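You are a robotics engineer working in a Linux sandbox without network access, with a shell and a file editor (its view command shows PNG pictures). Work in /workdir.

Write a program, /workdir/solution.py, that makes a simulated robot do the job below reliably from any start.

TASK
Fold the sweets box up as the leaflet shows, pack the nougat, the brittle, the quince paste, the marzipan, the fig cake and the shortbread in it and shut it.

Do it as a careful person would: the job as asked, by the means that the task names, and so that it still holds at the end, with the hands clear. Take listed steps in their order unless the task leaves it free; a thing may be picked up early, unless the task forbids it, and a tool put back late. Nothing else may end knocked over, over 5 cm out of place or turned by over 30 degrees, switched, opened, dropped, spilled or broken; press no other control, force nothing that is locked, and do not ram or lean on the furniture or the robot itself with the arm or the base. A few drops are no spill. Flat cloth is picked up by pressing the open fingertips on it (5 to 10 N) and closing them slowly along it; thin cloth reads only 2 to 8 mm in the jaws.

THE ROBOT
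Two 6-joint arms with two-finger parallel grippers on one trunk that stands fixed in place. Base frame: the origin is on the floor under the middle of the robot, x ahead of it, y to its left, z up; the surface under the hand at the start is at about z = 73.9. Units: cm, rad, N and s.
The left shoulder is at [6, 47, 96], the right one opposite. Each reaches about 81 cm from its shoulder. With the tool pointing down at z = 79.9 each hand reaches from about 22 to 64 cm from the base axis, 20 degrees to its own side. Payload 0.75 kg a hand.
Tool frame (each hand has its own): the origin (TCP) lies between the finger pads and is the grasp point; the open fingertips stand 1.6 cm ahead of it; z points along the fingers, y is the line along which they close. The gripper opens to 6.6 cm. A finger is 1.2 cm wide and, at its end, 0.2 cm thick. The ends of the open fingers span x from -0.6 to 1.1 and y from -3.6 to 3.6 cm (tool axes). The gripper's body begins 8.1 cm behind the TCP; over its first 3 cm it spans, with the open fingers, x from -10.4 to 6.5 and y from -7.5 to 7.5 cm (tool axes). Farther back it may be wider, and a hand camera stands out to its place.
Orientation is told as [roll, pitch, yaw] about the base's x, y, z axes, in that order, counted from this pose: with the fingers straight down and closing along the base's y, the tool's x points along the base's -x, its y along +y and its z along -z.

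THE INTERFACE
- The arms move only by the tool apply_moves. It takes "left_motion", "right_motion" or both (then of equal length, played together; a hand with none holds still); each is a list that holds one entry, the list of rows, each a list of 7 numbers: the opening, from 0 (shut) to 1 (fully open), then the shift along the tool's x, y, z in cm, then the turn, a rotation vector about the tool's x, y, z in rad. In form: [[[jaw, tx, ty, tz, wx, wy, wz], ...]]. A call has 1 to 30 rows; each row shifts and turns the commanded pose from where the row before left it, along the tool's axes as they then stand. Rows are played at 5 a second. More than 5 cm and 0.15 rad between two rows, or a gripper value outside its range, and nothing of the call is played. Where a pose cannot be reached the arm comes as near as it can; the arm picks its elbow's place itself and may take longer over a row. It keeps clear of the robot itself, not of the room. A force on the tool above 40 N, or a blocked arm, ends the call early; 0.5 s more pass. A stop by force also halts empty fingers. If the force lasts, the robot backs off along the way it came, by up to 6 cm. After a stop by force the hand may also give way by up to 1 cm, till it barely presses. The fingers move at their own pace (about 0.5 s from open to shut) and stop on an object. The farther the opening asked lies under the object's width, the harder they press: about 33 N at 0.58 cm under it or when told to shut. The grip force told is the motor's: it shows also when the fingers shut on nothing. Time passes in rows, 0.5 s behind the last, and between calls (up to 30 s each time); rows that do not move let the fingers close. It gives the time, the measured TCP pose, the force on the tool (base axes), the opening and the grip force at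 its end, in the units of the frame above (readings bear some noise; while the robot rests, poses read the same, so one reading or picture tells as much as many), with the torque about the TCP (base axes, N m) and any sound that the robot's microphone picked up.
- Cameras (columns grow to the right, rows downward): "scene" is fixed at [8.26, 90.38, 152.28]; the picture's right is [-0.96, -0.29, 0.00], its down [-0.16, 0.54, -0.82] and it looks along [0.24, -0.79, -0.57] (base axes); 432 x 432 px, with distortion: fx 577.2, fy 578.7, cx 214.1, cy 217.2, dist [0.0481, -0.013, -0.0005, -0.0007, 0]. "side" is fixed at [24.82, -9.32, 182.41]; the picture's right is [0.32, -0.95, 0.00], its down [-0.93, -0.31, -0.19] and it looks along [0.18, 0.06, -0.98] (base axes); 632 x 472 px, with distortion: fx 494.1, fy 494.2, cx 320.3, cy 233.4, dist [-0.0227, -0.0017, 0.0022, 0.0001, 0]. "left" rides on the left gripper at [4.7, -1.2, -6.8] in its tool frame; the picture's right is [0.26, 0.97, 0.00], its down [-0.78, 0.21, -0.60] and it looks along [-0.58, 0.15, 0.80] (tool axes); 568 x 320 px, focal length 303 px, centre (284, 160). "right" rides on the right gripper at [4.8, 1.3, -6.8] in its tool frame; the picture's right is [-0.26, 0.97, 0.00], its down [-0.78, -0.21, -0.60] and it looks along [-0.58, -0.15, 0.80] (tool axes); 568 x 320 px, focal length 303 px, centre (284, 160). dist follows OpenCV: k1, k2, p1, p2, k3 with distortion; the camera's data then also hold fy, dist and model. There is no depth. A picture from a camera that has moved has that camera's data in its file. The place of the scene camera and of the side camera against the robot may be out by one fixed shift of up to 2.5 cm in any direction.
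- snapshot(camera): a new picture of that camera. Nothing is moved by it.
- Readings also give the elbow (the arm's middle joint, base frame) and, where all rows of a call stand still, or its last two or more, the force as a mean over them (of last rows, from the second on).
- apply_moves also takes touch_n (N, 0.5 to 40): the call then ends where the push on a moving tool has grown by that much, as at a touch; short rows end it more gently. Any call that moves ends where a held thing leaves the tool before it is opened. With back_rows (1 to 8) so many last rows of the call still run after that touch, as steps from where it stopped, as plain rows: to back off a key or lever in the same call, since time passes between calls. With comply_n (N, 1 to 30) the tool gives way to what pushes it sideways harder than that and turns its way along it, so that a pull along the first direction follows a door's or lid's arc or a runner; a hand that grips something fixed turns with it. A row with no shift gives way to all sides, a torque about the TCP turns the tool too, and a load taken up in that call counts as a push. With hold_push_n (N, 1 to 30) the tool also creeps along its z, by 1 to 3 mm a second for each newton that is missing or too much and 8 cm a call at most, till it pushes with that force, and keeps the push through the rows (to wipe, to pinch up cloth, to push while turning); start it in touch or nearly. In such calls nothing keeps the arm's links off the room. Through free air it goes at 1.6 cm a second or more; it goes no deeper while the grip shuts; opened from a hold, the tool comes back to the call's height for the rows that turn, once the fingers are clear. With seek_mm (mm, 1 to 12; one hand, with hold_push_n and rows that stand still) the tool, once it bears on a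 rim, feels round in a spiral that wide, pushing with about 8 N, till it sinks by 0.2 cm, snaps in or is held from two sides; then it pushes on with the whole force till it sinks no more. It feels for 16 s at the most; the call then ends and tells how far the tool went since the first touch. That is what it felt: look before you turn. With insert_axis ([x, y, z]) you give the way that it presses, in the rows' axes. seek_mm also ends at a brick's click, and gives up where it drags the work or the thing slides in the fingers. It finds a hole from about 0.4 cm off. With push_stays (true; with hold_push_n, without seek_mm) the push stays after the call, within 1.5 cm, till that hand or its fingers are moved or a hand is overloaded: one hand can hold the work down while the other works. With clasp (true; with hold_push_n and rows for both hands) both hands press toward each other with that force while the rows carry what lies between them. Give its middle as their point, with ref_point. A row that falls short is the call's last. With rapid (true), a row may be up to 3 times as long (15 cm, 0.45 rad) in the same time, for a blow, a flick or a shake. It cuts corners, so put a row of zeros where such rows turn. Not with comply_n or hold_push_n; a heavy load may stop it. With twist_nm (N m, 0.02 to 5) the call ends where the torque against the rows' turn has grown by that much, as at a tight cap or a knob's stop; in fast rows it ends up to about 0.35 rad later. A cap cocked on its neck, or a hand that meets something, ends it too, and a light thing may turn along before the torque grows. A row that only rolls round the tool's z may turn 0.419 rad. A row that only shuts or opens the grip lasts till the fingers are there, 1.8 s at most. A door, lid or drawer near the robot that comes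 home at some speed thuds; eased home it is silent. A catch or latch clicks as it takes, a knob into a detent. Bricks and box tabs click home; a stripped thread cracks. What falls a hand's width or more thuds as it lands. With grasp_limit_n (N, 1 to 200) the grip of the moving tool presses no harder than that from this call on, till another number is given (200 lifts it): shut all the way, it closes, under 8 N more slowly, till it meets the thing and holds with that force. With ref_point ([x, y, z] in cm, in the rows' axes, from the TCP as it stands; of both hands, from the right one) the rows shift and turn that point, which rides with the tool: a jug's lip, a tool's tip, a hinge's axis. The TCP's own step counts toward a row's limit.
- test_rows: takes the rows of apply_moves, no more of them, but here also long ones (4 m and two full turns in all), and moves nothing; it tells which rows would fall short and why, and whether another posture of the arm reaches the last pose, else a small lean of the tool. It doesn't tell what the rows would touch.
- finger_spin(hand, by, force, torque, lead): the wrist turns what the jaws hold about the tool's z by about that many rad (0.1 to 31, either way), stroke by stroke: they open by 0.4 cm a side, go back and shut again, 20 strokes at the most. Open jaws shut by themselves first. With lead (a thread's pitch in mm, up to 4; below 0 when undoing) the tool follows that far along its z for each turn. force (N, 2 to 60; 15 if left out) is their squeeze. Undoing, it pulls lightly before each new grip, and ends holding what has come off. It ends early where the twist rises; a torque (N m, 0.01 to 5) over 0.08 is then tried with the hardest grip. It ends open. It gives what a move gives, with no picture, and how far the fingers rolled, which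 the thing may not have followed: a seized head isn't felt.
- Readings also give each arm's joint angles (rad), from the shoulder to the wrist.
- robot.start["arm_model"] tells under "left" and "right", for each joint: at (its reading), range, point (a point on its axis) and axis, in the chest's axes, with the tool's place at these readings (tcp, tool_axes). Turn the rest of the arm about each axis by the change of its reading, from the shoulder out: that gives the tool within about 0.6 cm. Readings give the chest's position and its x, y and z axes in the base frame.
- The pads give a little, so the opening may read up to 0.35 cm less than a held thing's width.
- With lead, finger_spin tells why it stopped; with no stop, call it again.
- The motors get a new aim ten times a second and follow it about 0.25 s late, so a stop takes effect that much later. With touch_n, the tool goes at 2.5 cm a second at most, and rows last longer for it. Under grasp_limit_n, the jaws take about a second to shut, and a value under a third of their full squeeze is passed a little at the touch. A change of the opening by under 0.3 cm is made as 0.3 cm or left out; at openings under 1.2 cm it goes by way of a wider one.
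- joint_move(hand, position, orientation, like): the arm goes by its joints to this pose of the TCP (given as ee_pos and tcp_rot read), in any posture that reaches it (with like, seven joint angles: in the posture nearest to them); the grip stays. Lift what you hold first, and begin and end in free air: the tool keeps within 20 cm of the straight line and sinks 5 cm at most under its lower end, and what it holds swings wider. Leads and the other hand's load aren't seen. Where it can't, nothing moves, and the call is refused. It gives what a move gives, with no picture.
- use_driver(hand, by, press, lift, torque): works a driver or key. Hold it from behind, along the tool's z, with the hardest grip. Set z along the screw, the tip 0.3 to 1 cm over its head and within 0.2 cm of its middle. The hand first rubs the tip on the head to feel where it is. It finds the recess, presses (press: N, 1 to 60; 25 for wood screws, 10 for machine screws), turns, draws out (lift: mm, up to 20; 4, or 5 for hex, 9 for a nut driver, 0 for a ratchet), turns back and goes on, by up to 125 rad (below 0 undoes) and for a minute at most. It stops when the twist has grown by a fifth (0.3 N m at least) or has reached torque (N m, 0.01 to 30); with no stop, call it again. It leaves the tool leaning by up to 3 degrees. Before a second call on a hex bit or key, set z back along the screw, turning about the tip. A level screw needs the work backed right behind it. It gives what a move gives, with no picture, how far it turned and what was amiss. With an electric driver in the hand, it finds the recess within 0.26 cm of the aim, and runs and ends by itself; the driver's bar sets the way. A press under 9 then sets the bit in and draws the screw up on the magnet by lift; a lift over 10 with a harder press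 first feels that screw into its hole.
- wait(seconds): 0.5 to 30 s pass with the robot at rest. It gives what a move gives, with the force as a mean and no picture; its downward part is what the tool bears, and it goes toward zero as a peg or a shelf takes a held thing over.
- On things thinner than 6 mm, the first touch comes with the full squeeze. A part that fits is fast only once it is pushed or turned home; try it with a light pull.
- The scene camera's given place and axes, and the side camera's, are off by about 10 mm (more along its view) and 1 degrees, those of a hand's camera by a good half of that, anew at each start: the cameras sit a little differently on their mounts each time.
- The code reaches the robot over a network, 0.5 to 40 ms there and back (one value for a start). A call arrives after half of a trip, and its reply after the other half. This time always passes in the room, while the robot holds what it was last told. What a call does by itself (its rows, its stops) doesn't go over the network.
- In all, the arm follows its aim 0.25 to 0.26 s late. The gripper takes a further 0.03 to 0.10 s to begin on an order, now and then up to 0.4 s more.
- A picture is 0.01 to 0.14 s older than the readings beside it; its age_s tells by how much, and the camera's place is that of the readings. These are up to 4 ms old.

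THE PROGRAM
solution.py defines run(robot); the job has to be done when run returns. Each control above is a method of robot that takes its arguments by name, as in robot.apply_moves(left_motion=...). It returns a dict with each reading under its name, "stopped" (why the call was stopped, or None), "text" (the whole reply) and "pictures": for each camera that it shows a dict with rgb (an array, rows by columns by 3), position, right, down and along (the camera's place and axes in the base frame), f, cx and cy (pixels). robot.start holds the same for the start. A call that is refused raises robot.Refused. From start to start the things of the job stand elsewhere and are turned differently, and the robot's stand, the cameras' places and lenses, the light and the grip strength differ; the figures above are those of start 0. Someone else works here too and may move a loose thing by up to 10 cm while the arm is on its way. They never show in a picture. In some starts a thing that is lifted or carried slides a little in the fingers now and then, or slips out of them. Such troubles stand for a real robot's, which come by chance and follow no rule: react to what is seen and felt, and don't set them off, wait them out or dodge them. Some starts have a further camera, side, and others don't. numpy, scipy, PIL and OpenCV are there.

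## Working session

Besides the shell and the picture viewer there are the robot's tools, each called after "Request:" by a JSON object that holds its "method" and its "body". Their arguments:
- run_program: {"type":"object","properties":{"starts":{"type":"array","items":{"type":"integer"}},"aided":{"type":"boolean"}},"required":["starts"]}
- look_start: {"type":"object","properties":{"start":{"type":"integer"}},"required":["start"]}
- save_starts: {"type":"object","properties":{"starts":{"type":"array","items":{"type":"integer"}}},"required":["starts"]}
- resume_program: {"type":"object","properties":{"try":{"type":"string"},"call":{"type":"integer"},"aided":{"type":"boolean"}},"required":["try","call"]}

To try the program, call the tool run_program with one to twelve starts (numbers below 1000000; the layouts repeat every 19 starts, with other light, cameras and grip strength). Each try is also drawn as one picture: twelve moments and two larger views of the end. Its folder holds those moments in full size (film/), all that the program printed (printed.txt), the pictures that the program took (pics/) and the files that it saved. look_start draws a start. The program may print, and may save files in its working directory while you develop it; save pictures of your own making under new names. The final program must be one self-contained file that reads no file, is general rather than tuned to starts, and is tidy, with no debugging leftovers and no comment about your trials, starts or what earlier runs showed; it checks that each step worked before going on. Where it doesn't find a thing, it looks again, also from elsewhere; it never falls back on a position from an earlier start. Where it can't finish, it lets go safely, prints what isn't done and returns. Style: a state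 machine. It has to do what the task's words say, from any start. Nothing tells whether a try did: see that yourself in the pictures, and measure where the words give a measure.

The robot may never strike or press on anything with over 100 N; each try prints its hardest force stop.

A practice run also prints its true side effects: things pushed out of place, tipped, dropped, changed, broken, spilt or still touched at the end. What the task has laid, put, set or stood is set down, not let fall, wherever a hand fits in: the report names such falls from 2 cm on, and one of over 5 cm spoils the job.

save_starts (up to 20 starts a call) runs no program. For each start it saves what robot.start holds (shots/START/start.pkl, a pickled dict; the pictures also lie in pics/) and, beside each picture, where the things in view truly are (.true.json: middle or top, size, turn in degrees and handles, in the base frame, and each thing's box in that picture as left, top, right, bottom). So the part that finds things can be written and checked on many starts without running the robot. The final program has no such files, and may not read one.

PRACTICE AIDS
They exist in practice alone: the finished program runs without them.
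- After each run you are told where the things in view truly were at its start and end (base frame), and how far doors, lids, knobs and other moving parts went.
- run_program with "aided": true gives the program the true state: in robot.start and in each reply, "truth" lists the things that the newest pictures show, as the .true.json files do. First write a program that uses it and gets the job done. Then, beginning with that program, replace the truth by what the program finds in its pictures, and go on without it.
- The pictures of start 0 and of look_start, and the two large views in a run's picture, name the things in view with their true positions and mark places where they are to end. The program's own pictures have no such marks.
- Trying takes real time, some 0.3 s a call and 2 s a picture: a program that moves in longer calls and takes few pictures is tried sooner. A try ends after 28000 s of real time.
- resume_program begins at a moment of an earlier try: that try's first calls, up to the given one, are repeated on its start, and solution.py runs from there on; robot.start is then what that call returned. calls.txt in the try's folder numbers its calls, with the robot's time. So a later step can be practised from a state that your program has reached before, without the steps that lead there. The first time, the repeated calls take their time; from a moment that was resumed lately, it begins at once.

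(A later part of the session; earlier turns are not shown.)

```bash
cd /workdir; cat src/a_motion.py src/c_grips.py
```

```text
"""Folds the sweets box as its leaflet shows, packs the six sweets in it and shuts it.

Lengths are in cm, forces in N and angles in degrees, except for joint angles and rotation vectors (rad).
Points are in the base frame, but with z counted from the table top. The box has axes of its own: u points away
from the robot, v from the lid towards the front wall.
"""
from collections import Counter, namedtuple
from contextlib import suppress
from itertools import chain

import cv2
import numpy as np
from numpy.linalg import norm
from scipy.ndimage import map_coordinates
from scipy.optimize import least_squares
from scipy.spatial.transform import Rotation

UP = np.array([0.0, 0.0, 1.0])
ZERO = np.zeros(3)
TABLE = 73.9 * UP
TOOL_DOWN = np.diag([-1.0, 1.0, -1.0])
OPEN = 6.6


class Trouble(Exception):
    """A step has not worked."""


class Refusal(Trouble):
    """A move is not possible, and nothing has moved."""


class Slip(Trouble):
    """A move has ended because something left the fingers."""


# ---------------------------------------------------------------------------------------------------- geometry

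def vec(*values):
    return np.array(values, float)


def unit(v):
    return np.asarray(v, float) / norm(v)


def cos(angle):
    return np.cos(np.radians(angle))


def sin(angle):
    return np.sin(np.radians(angle))


def angle_of(x, y):
    return np.degrees(np.arctan2(y, x))


def arc(a, b, angle):
    """The direction that lies by the angle from a towards b."""
    return a * cos(angle) + b * sin(angle)


def spin(w):
    """The matrix of a rotation vector."""
    return cv2.Rodrigues(np.asarray(w, float))[0]


def turned(axis, angle):
    return spin(np.radians(angle) * np.asarray(axis, float))


def rotvec(R):
    return Rotation.from_matrix(R).as_rotvec()


def tool_axes(along, closing):
    """The orientation of a tool that points along one direction and closes as nearly as it can along another."""
    z = unit(along)
    y = unit(closing - z * (closing @ z))
    return np.column_stack([np.cross(y, z), y, z])


def leaning(heading, lean, closing):
    """The orientation of a tool that points down and, by the lean, towards the heading."""
    return tool_axes(arc(-UP, unit(heading), lean), closing)


def flipped(R):
    return R * vec(-1, -1, 1)


# ------------------------------------------------------------------------------------------------------ motion

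JOINTS = [0, 1, 3, 4, 5, 6]
TIP = vec(0.33, 0, 1.51)
BACKLASH = np.radians([0.05, 0.65, 0.35, 0.22, 0.22, 0.25])
STIFFNESS = vec(50, 300, 250, 9, 40, 10)
BODY = np.array([[x * s, y * t, z] for x, y in ((1, 2.5), (0, 7.5)) for t in (1, -1) for z in (-9.7, -12.7)
                 for s in (-10.4, 6.5)])
STAND_EDGE, STAND_TOP = 18.0, 9.1


class Arm:
    """Kinematics of one arm."""

    def __init__(self, model, chest):
        origin = np.asarray(chest) - TABLE
        self.rest = np.array(model['at'])[JOINTS]
        self.points = np.array(model['point'])[JOINTS] + origin
        self.axes = np.array([unit(a) for a in np.array(model['axis'])[JOINTS]])
        self.low, self.high = np.array(model['range'])[JOINTS].T
        self.tcp = np.array(model['tcp']) + origin
        left, _, right = np.linalg.svd(np.array(model['tool_axes']).T)
        self.tool = left @ right
        self.shoulder = self.points[1]

    def forward(self, q):
        """The place and orientation of the TCP, and the Jacobian."""
        R, t, axes, points = np.eye(3), ZERO, [], []
        for axis, point, angle in zip(self.axes, self.points, q - self.rest):
            axes.append(R @ axis)
            points.append(R @ point + t)
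            Q = spin(axis * angle)
            R, t = R @ Q, t + R @ (point - Q @ point)
        p, axes = R @ self.tcp + t, np.array(axes)
        return p, R @ self.tool, np.vstack([np.cross(axes, p - np.array(points)).T, axes.T])

    def inverse(self, p, R, q, calm=0):
        """The joints near q for a pose, and the error left. `calm` keeps a straight wrist from spinning."""
        weights, roll, brake = vec(3, 3, 3, 20, 20, 20), q[3], np.diag([0, 0, 0, calm, 0, 0])
        for _ in range(30):
            at, Q, J = self.forward(q)
            error, J = np.r_[p - at, rotvec(R @ Q.T)] * weights, J * weights[:, None]
            step = np.linalg.solve(J.T @ J + 0.3 * np.eye(6) + brake, J.T @ error + brake[3] * (roll - q[3]))
            before, q = q, np.clip(q + step * min(1, 0.5 / (np.abs(step).max() + 1e-9)), self.low, self.high)
            if np.abs(q - before).max() < 3e-5:
                break
        allowed = (1.5 if abs(q[4]) < 0.4 else 0.3) if calm else 0
        return q, norm(error[:3]) / 3 + max(0, norm(error[3:]) - allowed)

    def guess(self, p, R):
        """Joints for a pose with the elbow up and the forearm rolled little."""
        wrist = p - 20 * R[:, 2]
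        q = vec(np.arctan2(*(wrist - self.shoulder)[1::-1]), 0.4, 1.3, 0, 0, 0)
        for _ in range(12):
            at, Q, J = self.forward(q)
            J = (J[:3] + np.cross(J[3:].T, -20 * Q[:, 2]).T)[:, :3]
            step = np.linalg.solve(J.T @ J + 4 * np.eye(3), J.T @ (wrist - at + 20 * Q[:, 2]))
            q[:3] = np.clip(q[:3] + np.clip(step, -0.4, 0.4), self.low[:3], self.high[:3])
        _, Q, J = self.forward(q)
        x, y = J[3:, 3], J[3:, 4]
        frame, sense = np.column_stack([x, y, np.cross(x, y)]), np.sign(x @ J[3:, 5])
        q[3:] = Rotation.from_matrix(frame.T @ R @ Q.T @ frame).as_euler('XYX') * [1, 1, sense]
        if abs(q[3]) > 2.2:
            q[3:] = q[3] - np.pi * np.sign(q[3]), -q[4], q[5] - np.pi * np.sign(q[5])
        if abs(q[4]) < 0.1:
            q[3:] = 0, q[4] * np.cos(q[3]), (q[5] + q[3] * sense + np.pi) % (2 * np.pi) - np.pi
        return q


class Hand:
    """Moves the point between the fingertips through waypoints.

    A waypoint is a dict; what it leaves out stays as it is. p, R: place and orientation; f, m: the force and moment
    to exert, got by aiming the soft joints beyond the pose; jaw: the opening; ramp: change the opening gradually;
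    n: the least number of rows.
    """

    def __init__(self, rig, name):
        self.rig, self.name = rig, name
        self.arm = Arm(rig.robot.start['arm_model'][name], rig.reply['chest position'])
        self.offsets, self.bias = np.zeros(6), np.zeros(6)
        self.jaw = min(OPEN, self.opening())
        self.anchor()

    def reading(self, what):
        return np.array(self.rig.reply[f'{self.name}_{what}'])

    def opening(self):
        return float(self.reading('opening'))

    def force(self):
        return self.reading('force')

    def joints(self):
        R = Rotation.from_euler('xyz', self.reading('tcp_rot')).as_matrix() @ TOOL_DOWN
        return self.arm.inverse(self.reading('ee_pos') - TABLE, R, self.reading('joint angles')[JOINTS])[0]

    def pose_at(self, q):
        p, R, _ = self.arm.forward(q + self.offsets)
        return p + R @ TIP, R

    def pose(self):
        return self.pose_at(self.joints())

    def heading(self, p):
        """The level direction from the shoulder to a point."""
        return unit((p - self.arm.shoulder) * vec(1, 1, 0))

    def anchor(self):
        """Takes the measured pose as the commanded one, as the robot does after a stop."""
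        self.q = self.sent = self.joints()
        self.slack, self.f, self.m = np.zeros(6), ZERO, ZERO
        self.p, self.R = self.pose_at(self.q)

    def solve(self, p, R, q, calm=5):
        q, error = self.arm.inverse(p - R @ TIP, R, q + self.offsets, calm)
        return q - self.offsets, error

    def posture(self, p, R):
        q = self.arm.guess(p - R @ TIP, R)
        return self.solve(p, R, q - self.offsets, 5 * (abs(q[4]) < 0.1))

    def margin(self, way, roll_cost=0.15):
        """How easily the arm follows the poses: far from joint limits, stand and table. Below -5: not at all."""
        p, R = way[0]['p'], way[0]['R']
        (q, error), least, rolled = self.posture(p, R), 0.5, 0
        for point in way:
            turn = rotvec(R.T @ point['R'])
            for t in np.linspace(0, 1, int(norm(turn) / 0.25) + 2)[1:]:
                if error > 0.1:
                    return -10 - error
                roll, at, Q = q[3], p + t * (point['p'] - p), R @ spin(t * turn)
                q, error = self.solve(at, Q, q)
                body = at + BODY @ Q.T
                room = min(np.maximum(body[:, 0] - STAND_EDGE, body[:, 2] - STAND_TOP).min(), body[:, 2].min())
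                least = min(least, (q - self.arm.low).min(), (self.arm.high - q).min(), 0.2 * room)
                rolled += abs(q[3] - roll)
            p, R = point['p'], point['R']
        return least - roll_cost * rolled if error < 0.1 else -10 - error

    def easiest(self, way_for, options):
        """The option whose way has the best margin."""
        margins = [self.margin(way_for(option)) for option in options]
        if max(margins) < -5:
            raise Trouble(f'the {self.name} hand cannot reach')
        return options[int(np.argmax(margins))]

    def rows_to(self, q):
        (a, Ra, _), (b, Rb, _), self.sent = self.arm.forward(self.sent), self.arm.forward(q), q
        shift, turn = Ra.T @ (b - a), rotvec(Ra.T @ Rb)
        n = int(max(1, np.ceil(norm(shift) / 4.9), np.ceil(norm(turn) / 0.149)))
        jaw = np.clip(self.jaw / OPEN, 0, 1)
        return [np.r_[jaw, spin(-turn * i / n) @ shift / n, turn / n].tolist() for i in range(n)]

    def plan(self, way):
        rows, before = [], dict(vars(self))
        for point in way:
            p, R, f = point.get('p', self.p), point.get('R', self.R), point.get('f', self.f)
            m, jaw = point.get('m', ZERO if 'f' in point else self.m), point.get('jaw', self.jaw)
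            turn, first_jaw = rotvec(self.R.T @ R), self.jaw
            n = int(max(point.get('n', 1), np.ceil(norm(p - self.p) / 3 - 1e-6), np.ceil(norm(turn) / 0.14 - 1e-6)))
            for t in np.arange(1, n + 1) / n:
                Q = self.R @ spin(turn * t)
                q, error = self.solve(self.p + t * (p - self.p), Q, self.q)
                if error > 0.1 + 1.2 * (abs(q[4]) < 0.2):
                    q, error = self.solve(self.p + t * (p - self.p), Q, q, 0)
                if error > 0.1 + 1.2 * (abs(q[4]) < 0.2):
                    vars(self).update(before)
                    raise Refusal(f'the {self.name} hand cannot reach {p.round(1)}')
                self.slack, self.q = np.clip(self.slack + 4 * (q - self.q), -BACKLASH, BACKLASH), q
                self.jaw = first_jaw + t * (jaw - first_jaw) if point.get('ramp') else jaw
                force = self.f + t * (f - self.f)
                moment = self.m + t * (m - self.m) + np.cross(Q @ TIP, force) / 100
                give = self.arm.forward(q)[2].T @ np.r_[force / 100, moment] / STIFFNESS
                rows += self.rows_to(q + self.slack + self.bias + give)
            self.p, self.R, self.f, self.m = p, R, f, m
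        return rows

    def move(self, *way, **options):
        self.rig.play({self: self.plan(way)}, **options)

    def trim(self, times=2):
        """Takes out the error by which the joints have come to rest off their aim. Only in free air."""
        for _ in range(times):
            q = self.joints()
            p, R = self.pose_at(q)
            if norm(p - self.p) < 0.1 and norm(rotvec(R @ self.R.T)) < 0.007:
                return
            if norm(p - self.p) > 2.5:
                raise Trouble(f'the {self.name} hand fell short')
            error = self.q - q
            self.slack = np.where(np.abs(error) > 0.001, np.sign(error) * BACKLASH, self.slack)
            self.bias = np.clip(self.bias + 0.8 * error, -0.04, 0.04)
            self.move({})

    def jump(self, point, detour=True):
        """Goes to a waypoint in free air by the joints; if the robot finds no way, by a detour through a higher posture."""
        q, error = self.posture(point['p'], point['R'])
        if error > 0.1:
            raise Trouble(f"the {self.name} hand cannot reach {point['p'].round(1)}")
        try:
            self.swing(q)
        except Refusal:
            if not detour:
                raise
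            self.swing((self.q + q) / 2 - vec(0, 0.2, 0, 0, 0, 0))
            self.swing(q)
        self.p, self.R = point['p'], point['R']

    def swing(self, q):
        slack = np.clip(4 * (q - self.q), -BACKLASH, BACKLASH)
        sent = q + self.bias + slack
        p, R, _ = self.arm.forward(sent)
        self.rig.call('joint_move', hand=self.name, position=(p + TABLE).tolist(), like=np.insert(sent, 2, 0).tolist(),
                      orientation=Rotation.from_matrix(R @ TOOL_DOWN).as_euler('xyz').tolist())
        self.q, self.sent, self.slack, self.f, self.m = q, sent, slack, ZERO, ZERO
        self.p, self.R = self.pose_at(q)

    def rise(self, height, jaw=None):
        """Goes straight up or, at the end of its reach, up and towards the shoulder."""
        jaw, missing = self.jaw if jaw is None else jaw, max(0, height - self.p[2])
        if missing < 1 and abs(jaw - self.jaw) < 0.1:
            return None
        for inwards in (0, 0.3, 0.7):
            with suppress(Refusal):
                p = self.p + missing * (UP - inwards * self.heading(self.p))
                return self.move(dict(p=p, f=ZERO, jaw=jaw), grasp_limit_n=200)
        raise Trouble(f'the {self.name} hand cannot rise')

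    def hover(self, point, jaw, clear):
        """Comes to rest exactly at a waypoint, by way of a clear height unless it is close by."""
        if norm(rotvec(self.R.T @ point['R'])) > 0.6 or norm((point['p'] - self.p)[:2]) > 6:
            self.rise(clear, jaw)
            self.jump(dict(point, p=point['p'] + max(0, clear - point['p'][2]) * UP))
        self.move(dict(point, jaw=jaw, f=ZERO))
        self.trim()

    def pinch(self, point, jaw, clear, run=5):
        """Goes along the fingers onto a piece of card and grips its faces."""
        self.hover(dict(p=point['p'] - run * point['R'][:, 2], R=point['R']), jaw, clear)
        self.move(dict(p=point['p'], n=3), dict(n=2), dict(jaw=0, n=3), grasp_limit_n=200)
        self.check_pinch()

    def check_pinch(self):
        if not 0.09 < self.opening() < 1.3:
            raise Trouble(f'the {self.name} hand does not hold the card')

    def release(self, jaw, back):
        """Opens and backs out along the fingers. Card that springs out of the grip may stop this for a moment."""
        goal = dict(p=self.p - back * self.R[:, 2], R=self.R, f=ZERO)
        for way in ([dict(jaw=jaw, n=3), goal], [dict(goal, jaw=jaw, n=6)]):
            with suppress(Trouble):
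                return self.move(*way, grasp_limit_n=200)
        return self.move(dict(goal, jaw=jaw, n=6))


class Rig:
    """The robot's two hands and its latest reply."""

    def __init__(self, robot):
        self.robot, self.reply = robot, dict(robot.start)
        self.left, self.right = Hand(self, 'left'), Hand(self, 'right')
        self.heard = ''

    def call(self, control, **arguments):
        try:
            reply = getattr(self.robot, control)(**arguments)
        except self.robot.Refused as refusal:
            raise Refusal(f'{control} was refused: {refusal}') from None
        self.reply.update(reply)
        self.heard += ''.join(line for line in reply['text'].splitlines() if line.startswith('heard'))
        cut_short = [hand for hand in (self.left, self.right)
                     if reply['stopped'] or f'{hand.name} hand out of reach' in reply['text']]
        for hand in cut_short:
            hand.anchor()
        if cut_short:
            reason = reply['stopped'] or 'out of reach'
            raise (Slip if 'left the tool' in reason else Trouble)(f'{control} ended early: {reason}')
        return reply

    def play(self, rows, **options):
        for first in range(0, max(map(len, rows.values())), 30):
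            motions = {f'{hand.name}_motion': [part[first:first + 30]] for hand, part in rows.items()}
            self.call('apply_moves', **motions, **options)

    def together(self, ways):
        """The hands pass their waypoints at the same moments."""
        rows = {hand: [] for hand in ways}
        for points in zip(*ways.values()):
            for hand, point in zip(rows, points):
                rows[hand] += hand.plan([point])
            count = max(map(len, rows.values()))
            for hand, part in rows.items():
                part += [[hand.jaw / OPEN] + [0.0] * 6] * (count - len(part))
        self.play(rows)


# --------------------------------------------------------------------------------------- how the hands take hold

class Blade:
    """A hand that leans towards a heading, one finger above the other, and works with the lower fingertip."""

    def __init__(self, hand, heading, lean, jaw=0):
        self.hand, self.jaw = hand, jaw
        self.up = arc(unit(heading), UP, lean)
        R = leaning(heading, lean, self.up)
        self.R = R if R[0, 0] < 0 else flipped(R)
        self.lever = -(jaw / 2 + 0.17) * self.up

    def at(self, tip, f=ZERO, **more):
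        return dict(p=tip - self.lever, R=self.R, f=f, m=np.cross(self.lever, f) / 100, **more)

    def tip(self):
        p, R = self.hand.pose()
        return p + R @ self.R.T @ self.lever

    def hover(self, tip, above, clear=9):
        self.hand.hover(self.at(tip + above * UP), self.jaw, clear)

    def press(self, tip, force):
        self.hand.move(self.at(tip, n=3), self.at(tip, -4 * UP, n=2), self.at(tip, -force * UP, n=2))

    def bear(self, tip, reading):
        """Presses harder, step by step, until the force reads about that much."""
        for _ in range(5):
            missing = reading - norm(self.hand.force())
            if missing < 2 or self.hand.f[2] < -33:
                return
            self.hand.move(self.at(tip, self.hand.f - min(7, missing / 1.7) * UP, n=2))


Hold = namedtuple('Hold', 'place lean square')
FLOOR_HOLD, FRONT_HOLD = Hold((0, 2, CARD), 30, False), Hold((0, 8.8, 5.25), 56, False)


def blank_hold(u):
    """Where and how the left hand holds the flat inner wall down; `square` is to the box, else it is along the arm."""
    return Hold((u, 18.5, CARD), 42, True)


def on_side(box, s, angle, sign, lift=0):
    """A grip on the faces of a side wall."""
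    along, normal = arc(s * box.U, UP, angle), arc(UP, -s * box.U, angle)
    return dict(p=box.at(s * FLOOR, -1, CARD / 2 + lift) + 2 * along, R=tool_axes(-along, sign * normal))


def on_ear(box, s, end, side_angle, ear_angle, where, sign, slant=0, twist=0, **more):
    """A grip on the faces of an ear, `where` it is from the side's crease and from its own.

    The tool points at the side's crease or, by the slant, at the ear's.
    """
    along, normal = arc(s * box.U, UP, side_angle), arc(UP, -s * box.U, side_angle)
    outward, face = arc(end * box.V, normal, ear_angle), arc(normal, -end * box.V, ear_angle + twist)
    p = box.at(s * FLOOR, end * EAR_CREASE, CARD / 2) + where[0] * along + where[1] * outward
    return dict(p=p, R=tool_axes(-arc(along, outward, slant), sign * face), **more)


def under_inner_wall(box, u, front_angle, bend, depth):
    """A point on the outer face of the inner wall, and the normal that points into that face."""
    def towards(angle):
        return arc(box.V, UP, front_angle + angle)

    top = box.at(u, FLOOR, CARD / 2) + WALL * towards(0) + 0.6 * towards(bend / 2)
    return top + depth * towards(bend) - CARD / 2 * towards(bend + 90), towards(bend + 90)


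def on_inner_wall(box, front_angle, slope, sign, **more):
    """A grip on the faces of the inner wall, which stands at the slope to the table."""
    p, normal = under_inner_wall(box, 0, front_angle, slope - front_angle, 1.4)
    return dict(p=p + CARD / 2 * normal, R=tool_axes(-arc(box.V, UP, slope), sign * normal), **more)


class Lid:
    """The lid at given angles of its two creases."""
    PARTS = {'near wing': -1, 'far wing': 1, 'flap': 0}

    def __init__(self, box, back_angle, lid_angle):
        self.U = box.U
        self.hinge = box.at(0, -FLOOR, CARD / 2) + WALL * arc(-box.V, UP, back_angle)
        self.along = arc(-box.V, UP, back_angle + lid_angle)
        self.inside = arc(UP, box.V, back_angle + lid_angle)

    def outward(self, part):
        return self.PARTS[part] * self.U if self.PARTS[part] else self.along

    def axis(self, part):
        return np.cross(self.outward(part), self.inside)

    def grip(self, part, angle, where, sign, slant=0, **more):
        """A grip on the faces of a part, `where` it is from its crease and along it."""
        crease, reach = (self.along, WING_CREASE) if self.PARTS[part] else (self.U, LID)
        along, normal = arc(self.outward(part), self.inside, angle), arc(self.inside, -self.outward(part), angle)
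        p = self.hinge + reach * self.outward(part) + where[0] * along + where[1] * crease
        return dict(p=p, R=tool_axes(-arc(along, crease, slant), sign * normal), **more)


def between(a, b, share):
    """The box at that share of the way from its pose to another."""
    return a.placed(*(a.pose + share * (vec(*b) - a.pose)))
```

```bash
cd /workdir; sed -n 430,862p src/d_job.py
```

```text
        self.right.release(0, 5)
        self.right.rise(14)
        self.leave_front()
        self.left.move(dict(p=self.left.p + vec(0, 12, 6)))
        box.update(ROLLED_IN, **{'front wall': 85})
        with suppress(Trouble):
            if self.look(FRONT_VIEWS[:2], front_wall=20)['front wall'] > 78:
                return
        box.update(SPRUNG)
        raise Trouble('the front has sprung open')

    def fork(self, front):
        """One finger of the left hand raises the front wall, the other rolls the inner wall down; then they squeeze."""
        hand, box = self.left, self.box

        def at(v, z, lean, jaw, push=0, down=0, n=4):
            """Placed by the outer fingertip."""
            blade = Blade(hand, -box.V, lean)
            half = (jaw / 2 + 0.1) * blade.up
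            return dict(p=box.at(-4.5, v, z) + half, R=blade.R, jaw=jaw, f=-push * box.V - down * UP, ramp=True,
                        m=np.cross(half, push * box.V - down * UP) / 100, n=n)

        def under(angle, push=0, n=1):
            return at(FLOOR + 4.1 * cos(angle) + 0.2, max(0.7, 4.1 * sin(angle)), 44, OPEN, push, n=n)

        def inner_tip():
            p, R = hand.pose()
            return (p - R[:, 1] * np.sign(R[:, 1] @ box.V) * (hand.opening() / 2 + 0.1))[2]

        def roll(point):
            """False if the wall has snapped on between the fingers, which stops the move."""
            with suppress(Slip):
                hand.move(point)
                return True
            self.right.move(dict(f=-10 * UP, n=2))
            return False

        edge = FLOOR + WALL * cos(front), WALL * sin(front)
        hand.hover(at(edge[0] + 1.7, edge[1] + 0.3, 44, OPEN, n=1), OPEN, 12)
        hand.move(at(edge[0] + 1, max(0.7, edge[1] - 1.2), 44, OPEN, n=2), under(front - 10, n=3),
                  *[under(a, a / 22) for a in np.linspace(front, 86, 9)],
                  at(10.6, 4, 44, OPEN, 4, n=2), at(10.6, 4, 44, 4.2, 3, 1), at(10.7, 4.4, 20, 3.7, 1, 5))
        for lean, force in [(12, 11), (5, 15), (3, 15)] + [(3, 18)] * 4 + [(3, 20)] * 16:
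            z = inner_tip()
            jaw = max(2.6, 0.6 + 3.1 * np.sqrt(1 - np.clip((5.8 - z) / 3, 0, 0.9) ** 2))
            roll(at(10.7, max(1, z - 0.3 - jaw * sin(lean)), lean, jaw, 0, force if z > 1.8 else 8, 3))
            if z < 1.8:
                break
        if inner_tip() > 2.5:
            raise Trouble('the inner wall does not go down')
        any(roll(at(10.75, 1, 0, 1.6, 0, 0, 3)) for _ in range(3))

    def seat_tabs(self):
        """While the left hand holds the front together, the right one presses it down so that the tabs go in.

        It presses with the back of a finger, from so far round that its body stays clear of the side wall.
        """
        left, right, box = self.left, self.right, self.box
        with suppress(Slip):
            left.move(dict(jaw=0, n=7), grasp_limit_n=8)
        right.move(dict(f=ZERO, n=2), dict(p=right.p + 8 * UP + 6 * box.U))
        box['y'] += box.local(left.pose()[0])[1] - EAR_CREASE
        thumb, top = Blade(right, arc(box.V, -box.U, 32), 64), box.at(7.3, 10.9, 5.2)
        thumb.R = max((thumb.R, flipped(thumb.R)), key=lambda R: right.margin([dict(p=top, R=R)]) - 0.2 * R[0, 0])
        right.move(thumb.at(top + 4 * UP - 3 * box.V))
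        for inwards, hardest in ((0, 29), (0.15, 30), (0, 32), (0.15, 33)):
            tip = top - inwards * box.V
            right.move(dict(f=ZERO, n=2), thumb.at(tip + 1.7 * UP, n=2))
            right.trim()
            with suppress(Slip):
                thumb.press(tip, 5)
            for reading in (23, hardest):
                with suppress(Slip):
                    thumb.bear(tip, reading)
                    right.move(dict(n=5))
                if self.clicked():
                    return

    def clicked(self):
        return 'click' in self.rig.heard

    def press_home(self, u):
        """The left hand presses on the inner edge of the front, and stays there."""
        hand, box = self.left, self.box
        tip = box.at(u, 8.7, 5.25)
        blade = Blade(hand, hand.heading(tip), 56)
        blade.hover(tip, 2, 11)
        blade.press(tip, 12)
        for reading in (26, 34):
            blade.bear(tip, reading)
            hand.move(dict(n=3))

    def leave_front(self):
        p, V = self.left.p, self.box.V
        self.left.move(dict(f=ZERO, n=3), dict(p=p + 2 * UP + V), dict(p=p + 5 * UP + 4 * V))

    def click(self):
        """Makes sure that the front stands, and that its tabs have clicked home."""
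        box = self.begin(FRONT_VIEWS, front_wall=30)
        if box['front wall'] < 78:
            box.update(SPRUNG)
            return 'roll_in',
        for u in (-1, 2, -4):
            if not self.clicked():
                self.press_home(u)
                self.leave_front()
                self.left.move(dict(p=self.left.p + vec(0, 12, 4)))
                self.view = None
        if not self.clicked():
            raise Trouble('the tabs have not clicked')
        box.update(ROLLED_IN)
        return None

    # --- the lid

    def lid_slope(self):
        return self.box['back wall'] + self.box['lid']

    def flap_grip(self):
        """The angle at which to take the flap: its own, but so steep that the hand's body clears the table."""
        return max(self.box['flap'], 28 - self.lid_slope())

    def lid_clearance(self):
        return 9 + (LID + WALL) * sin(self.lid_slope())

    def raise_lid(self, stage):
        """Swings the lid up by its flap, so that it stays high enough for a hand to get at it."""
        hand, box = self.right, self.begin(LID_VIEWS, FLOOR_HOLD, back_wall=10, lid=12)
        now = vec(box['back wall'], box['lid'], self.flap_grip())
        top, rest = vec(30, 72, min(62, box['flap'])), vec(max(10, box['back wall']), 16, box['flap'])

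        def swing(option, a, b, count):
            return [Lid(box, *at[:2]).grip('flap', at[2], (2.3, 0), *option) for at in np.linspace(a, b, count)]

        option = hand.easiest(lambda option: swing(option, now, top, 13), [(1, 0), (-1, 0), (1, -20), (-1, -20)])
        way = swing(option, now, top, 13)
        hand.pinch(way[0], 5 if stage == 'flat' else 3.5, self.lid_clearance() + 3, 4.5)
        hand.move(*way[1:], dict(n=10))
        hand.check_pinch()
        hand.move(*swing(option, top, rest, 7)[1:])
        hand.release(3.5, 6)
        box['lid'] = 19
        self.look(LID_VIEWS, back_wall=10, lid=10)
        if self.lid_slope() < 18:
            raise Trouble('the lid has not stayed up')

    def lift_wing(self, part):
        """Takes a wing of the raised lid from its end and bends it up."""
        hand = self.right
        box = self.begin(LID_VIEWS, FLOOR_HOLD, back_wall=10, lid=12, **{part: 30})
        if box[part] > 45:
            return None
        lid = Lid(box, box['back wall'], box['lid'])

        def way(option):
            return [lid.grip(part, a, (1.4, 14.5), *option, m=lid.axis(part) * 0.4 * min(1, a / 60))
                    for a in np.linspace(max(0, box[part]), 126, 12)]

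        option = max(((sign, slant) for sign in (1, -1) for slant in (70, 78, 86)), key=lambda o: hand.margin(way(o)))
        if hand.margin(way(option)) < 0.06:
            return 'raise_lid', 'flat'
        hand.pinch(way(option)[0], 5, self.lid_clearance(), 5.5)
        hand.move(*way(option)[1:], dict(n=5))
        hand.check_pinch()
        hand.move(*[lid.grip(part, a, (1.4, 14.5), *option, f=ZERO) for a in np.linspace(118, 68, 6)])
        hand.release(3, 6)
        box[part] = 64
        if self.look(LID_VIEWS, back_wall=8, lid=8, **{part: 20})[part] < 40:
            raise Trouble('the wing has not stayed up')
        box[part] = 64
        return None

    def press(self, part):
        """Lays the lid on the table and bends a wing or the flap far over.

        A wing is pressed nearly flat, so that it stays upright and finds its way into the box. The flap keeps some of
        its spring, by which it will hold the lid shut.
        """
        hand, wing = self.right, part != 'flap'
        box = self.begin(LID_VIEWS, FLOOR_HOLD, back_wall=10, lid=12, **{part: 30})
        if wing and box[part] < 30:
            return 'lift_wing', part
        flat, where = Lid(box, 0, 0), {'flap': (2.3, 0), 'far wing': (2.8, 9.5), 'near wing': (2.8, 11)}[part]
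        first, bend, rest = (84, 139, 90) if wing else (self.flap_grip(), 131, 71)

        def way(sign):
            down = [Lid(box, box['back wall'] * (1 - t), box['lid'] * (1 - t))
                    .grip(part, first + min(1, 1.3 * t) * (84 - first), where, sign) for t in np.linspace(0, 1, 7)]
            return down + [flat.grip(part, a, where, sign, f=-max(0, a / 10 - 8) * UP,
                                     m=flat.axis(part) * (a - 79) / 240) for a in np.linspace(90, bend, 8)]

        def pressing(angle, force, n=1):
            return dict(p=flat.grip(part, angle, where, sign)['p'], f=-force * UP, n=n)

        sign = hand.easiest(way, (1, -1))
        hand.pinch(way(sign)[0], 5.5, self.lid_clearance() + 3, 4)
        hand.move(*way(sign)[1:])
        hand.check_pinch()
        if wing:
            hand.move(pressing(146, 8), pressing(154, 10), pressing(160, 12), pressing(163, 12, 2), grasp_limit_n=9)
            for force in (17, 22):
                if hand.pose()[0][2] > 0.85 and hand.force()[2] < 24:
                    hand.move(pressing(163, force, 2))
        self.rig.call('wait', seconds=5)
        hand.move(*[pressing(150, 6, 2)] * wing,
                  *[flat.grip(part, a, where, sign, f=ZERO) for a in np.linspace(bend - 7, rest + 2, 6)], grasp_limit_n=200)
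        hand.release(2.5, 6)
        box.update({part: rest, 'back wall': 5, 'lid': -5})
        if self.look(LID_VIEWS, back_wall=4, lid=4, **{part: 12})[part] < rest - 18:
            raise Trouble(f'the {part} has not stayed upright')
        box[part] = rest
        return None

    # --- the sweets

    def packed(self, name):
        """Where the sweet lies in the box, or None. If the latest look does not show it, the left hand looks too."""
        box = self.box
        more = (self.picture(self.left, box.at(u, v, 0), turned(UP, box['yaw'] + azimuth) @ TOOL_DOWN, 32, 15)
                for azimuth, u, v in LEFT_VIEWS)
        for view in filter(None, chain([self.view], more)):
            found = find_sweet(view, SWEETS[name], box.at(0, 0, CARD), 11)
            if found.score > 0.28 and self.in_box(found):
                return found
        return None

    def in_box(self, found):
        return np.abs(self.box.local(found.p)).max() < FLOOR

    def in_slot(self, name, found):
        return bool(found) and norm(self.box.local(found.p)[:2] - SWEETS[name].slot) < 2

    def find(self, name):
        """Where a sweet most likely lies on the table; all that are seen on the way are noted."""
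        for x, y in SWEET_VIEWS:
            if name in self.sweets and self.sweets[name].score > 0.3:
                break
            view = self.picture(self.left, vec(x, y, 0), TOOL_DOWN, 38, 14)
            for other, sweet in SWEETS.items() if view else ():
                found = find_sweet(view, sweet, vec(44, 14, 0), 32)
                to_beat = min(0.3, self.sweets[other].score) if other in self.sweets else 0.15
                if found.score > to_beat and not self.in_box(found):
                    self.sweets[other] = found
        if name not in self.sweets:
            raise Trouble(f'the {name} is not to be seen')
        return self.sweets.pop(name)

    def way_to_pack(self, sweet, found):
        """The waypoints from a grasp of the sweet to just over its slot, and the width of that grasp.

        The hand has to lean to reach the slot, so it takes the sweet with as nearly that lean as it can.
        """
        hand, box, (u, v) = self.left, self.box, sweet.slot
        lean = next((lean for lean in range(12, 45, 3) if hand.margin(
            [dict(p=box.at(u, v - 0.5, z), R=leaning(-box.V, lean, box.U)) for z in (8, 1)]) > 0.03), 45)
        setting, options = leaning(-box.V, lean, box.U), []
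        for turn in (0, 90, 180, 270) if sweet.length < 5.5 else (0, 180):
            for skew in (0, -12, 12):
                heading = arc(X, Y, found.yaw + turn + skew)
                if heading @ hand.heading(found.p) > -0.2:
                    options += [(abs(lean - own) + 1.5 * abs(skew) + 4 * (turn % 180 > 0), own, heading,
                                 sweet.length if turn % 180 else sweet.width) for own in range(0, 46, 3)]
        for _, own, heading, width in sorted(options, key=lambda option: option[0]):
            R, over = leaning(heading, own, np.cross(UP, heading)), 6.6 + abs(sin(lean - own)) * sweet.length / 2
            if hand.margin([dict(p=found.p + z * UP, R=R) for z in (8, 0.6)]) < 0.03:
                continue
            if self.in_box(found):
                lanes = [[found.p + over * UP]]
            else:
                lanes = [[found.p + 3.8 * UP, box.at(lane, 19, 4.2), box.at(lane, 15.5, over)] for lane in (max(u, 0), 6)]
                lanes.append([found.p + over * UP, box.at(6, 15.5, over)])
            for lane in lanes:
                route = [found.p + 0.65 * UP, *lane, box.at(u, v, over), box.at(u, v, 3.4)]
                for turn in range(2, len(route) - 1):
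                    way = [dict(p=p, R=R if i < turn else setting) for i, p in enumerate(route)]
                    if hand.margin(way, 0) > 0.02:
                        return way, width
        raise Trouble('the sweet is out of reach')

    def close_in(self, name, found):
        """Measures the sweet from near by, brings the open fingers over it and makes sure that it is still there."""
        hand, camera, sweet = self.left, self.cameras['left'], SWEETS[name]
        for _ in range(3):
            closing = self.way_to_pack(sweet, found)[0][0]['R'][:, 1]
            views = (self.picture(hand, found.p + UP, leaning(np.cross(closing, UP), lean, closing), 19, 8) for lean in (0, 12, 24))
            view = next(filter(None, views), None)
            before, found = found, find_sweet(view, sweet, found.p, 13) if view else found
            if found.score < 0.25:
                raise Trouble(f'the {name} is not where it was')
            if norm(found.p - before.p) < 3:
                way, width = self.way_to_pack(sweet, found)
                hand.jump(dict(way[0], p=found.p + 8 * UP))
                hand.hover(dict(way[0], p=found.p + 3.3 * UP), min(OPEN, width + 2.2), 8)
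                close = find_sweet(camera.shoot(), sweet, found.p, 1.5)
                if close.score > 0.2 and norm(close.p - found.p) < 1.2 and abs(sin(close.yaw - found.yaw)) < 0.25:
                    return way, width
        raise Trouble(f'the {name} does not keep its place')

    def pack(self, name):
        hand = self.left
        if self.held_down:
            self.unhold()
            self.view = None
        self.begin()
        found = self.packed(name) if self.failures['pack', name] else None
        if self.in_slot(name, found):
            return
        way, width = self.close_in(name, found or self.find(name))
        hand.move(dict(way[0], n=3))
        hand.move(dict(jaw=0, n=6), grasp_limit_n=5)
        gripped = hand.opening()
        if not -1.4 < gripped - width < 0.9:
            raise Trouble(f'the {name} is not in the fingers')
        try:
            hand.move(*way[1:])
            hand.trim()
        except Trouble:
            if hand.opening() > gripped - 0.8:
                hand.move(dict(p=hand.p + (way[-2]['p'] - hand.p) * UP), dict(way[0], p=way[0]['p'] + 6 * UP), dict(way[0], n=4))
            raise
        hand.move(dict(p=hand.p - 2.7 * UP, n=4), {})
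        hand.move(dict(jaw=min(OPEN, gripped + 1), n=3), way[-2], dict(p=way[-2]['p'] + 24 * self.box.V + 4 * UP), grasp_limit_n=200)
        self.look()
        if not self.in_slot(name, self.packed(name)):
            raise Trouble(f'the {name} is not in its place')

    # --- shutting

    def behind_lid(self, v, z, lean, jaw=0, force=0, n=1):
        """A waypoint for the right hand with its lower fingertip behind the back wall and its upper one on the lid."""
        blade = Blade(self.right, self.box.V, lean, jaw)
        blade.R = turned(self.box.U, lean - 66) @ Blade(self.right, self.box.V, 66).R
        return blade.at(self.box.at(0, v, z), force * self.box.V, jaw=jaw, ramp=True, n=n)

    def fingertips(self):
        """The heights of the right hand's lower and upper fingertip."""
        p, R = self.right.pose()
        return p[2] + abs(R[2, 1]) * SPAN / 2 * vec(-1, 1)

    def on_lid(self, height, force=0, n=1):
        """A waypoint that brings the upper fingertip to that height, also if the lower one has ridden up the wall."""
        lean = np.degrees(np.arcsin((height - np.clip(self.fingertips()[0], 4.5, 5.4)) / SPAN))
        return self.behind_lid(-10.6, 4.2, lean, OPEN, force, n)

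    def shut(self):
        """The right hand pushes the back wall up and tips the lid over. It stays there till the lid holds by itself."""
        hand, at = self.right, self.behind_lid
        box = self.begin(LID_VIEWS, FRONT_HOLD, back_wall=10, lid=12)
        lid = Lid(box, box['back wall'], box['lid'])
        _, v, z = box.local(lid.hinge + 16.5 * lid.along - 1.5 * lid.inside)
        v, z = min(v, -24), min(z, 13)
        hand.hover(at(v - 10, z, 66), 0, self.lid_clearance() + 2)
        hand.move(at(v, z, 66), at(-24, 13, 66), at(-18, 13, 66), at(-15.5, 9, 66, n=3), at(-14.5, 4.3, 66, n=4),
                  at(-10.4, 4.2, 66, 0, 2, 6))
        if box.local(hand.pose()[0])[1] < -11.5:
            raise Trouble('the back wall does not come up')
        self.held_down = None
        try:
            hand.move(at(-10.4, 4.2, 66, OPEN, 2, 5), at(-10.6, 4.2, 25, OPEN, n=8))
            self.left.move(dict(f=ZERO, n=2), dict(p=box.at(0, 10.5, 6)), dict(p=box.at(0, 14, 7)))
            if any(self.tuck(depth) and self.press_lid() for depth in (0, 0.5, 1)):
                hand.move(dict(p=hand.p - 3 * box.V + 3 * UP, f=ZERO, n=3), dict(p=hand.p - 6 * box.V + 14 * UP))
                return
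            hand.move(at(-10.6, 4.2, 66, OPEN, n=10), at(-15, 4.3, 66, n=8), at(-30, 12, 66, n=10))
            raise Trouble('the lid does not stay shut')
        except Trouble:
            box.update(LID_AJAR)
            raise

    def tuck(self, depth):
        """The left hand bends the flap in and draws it down behind the front. True if the lid then comes down.

        It lets the flap go only once the lid is so low that the flap cannot spring out over the front.
        """
        left, right, box, on_lid = self.left, self.right, self.box, self.on_lid
        finger = Blade(left, left.heading(box.at(0, 8.8, 0)), 56)

        def on_flap(v, z, n=1):
            return finger.at(box.at(0, v, z), n=n)

        def lower_lid(height, force):
            for beyond in (0, 0.1, 0.25):
                right.move(on_lid(height - beyond, force, 4), touch_n=22)
                if self.fingertips()[1] < height + 0.3:
                    break
            if self.fingertips()[1] > height + 0.75:
                raise Trouble('the lid does not come down')

        right.move(on_lid(7.3, n=3))
        left.hover(on_flap(12.4, 11.6), 0, 10)
        self.rig.together({left: [on_flap(9.7, 9.6, 4), on_flap(7.5 - depth, 7.9, 6), on_flap(7.9 - depth, 5.3, 7)],
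                           right: [on_lid(7.3), on_lid(7.2, 2, 6), on_lid(6.65, 2, 7)]})
        try:
            lower_lid(5.95, 1)
            left.move(on_flap(11.5, 7.7, 4))
            lower_lid(5.5, 0)
            return True
        except Trouble:
            self.rig.together({left: [on_flap(13, 8.5, 6)], right: [on_lid(7.3, n=6)]})
            return False

    def press_lid(self):
        """Presses the lid home, lets it go and looks at it. True if it has stayed shut."""
        left, box = self.left, self.box
        top = box.at(0, 7.5, 5.3)
        finger = Blade(left, left.heading(top), 38)
        finger.hover(top, 3)
        finger.press(top, 14)
        self.rig.call('wait', seconds=8)
        self.right.move(self.on_lid(7.4, n=4))
        left.move(finger.at(top, n=2), finger.at(top + 2 * UP, n=4), finger.at(top + 10 * UP + 12 * box.V))
        self.rig.call('wait', seconds=4)
        return self.is_shut()

    def is_shut(self):
        self.box.update({'back wall': 88, 'lid': 89, 'flap': 88})
        with suppress(Trouble):
            self.look(LEFT_VIEWS, self.left, back_wall=5, lid=14)
            return self.lid_slope() > 171
        return False

    def check(self):
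        """With both hands away, the lid is still shut."""
        self.let_go()
        if not self.is_shut():
            print('The lid does not look shut.')
        self.park(self.left)


def run(robot):
    job = Job(robot)
    while job.step():
        pass
```

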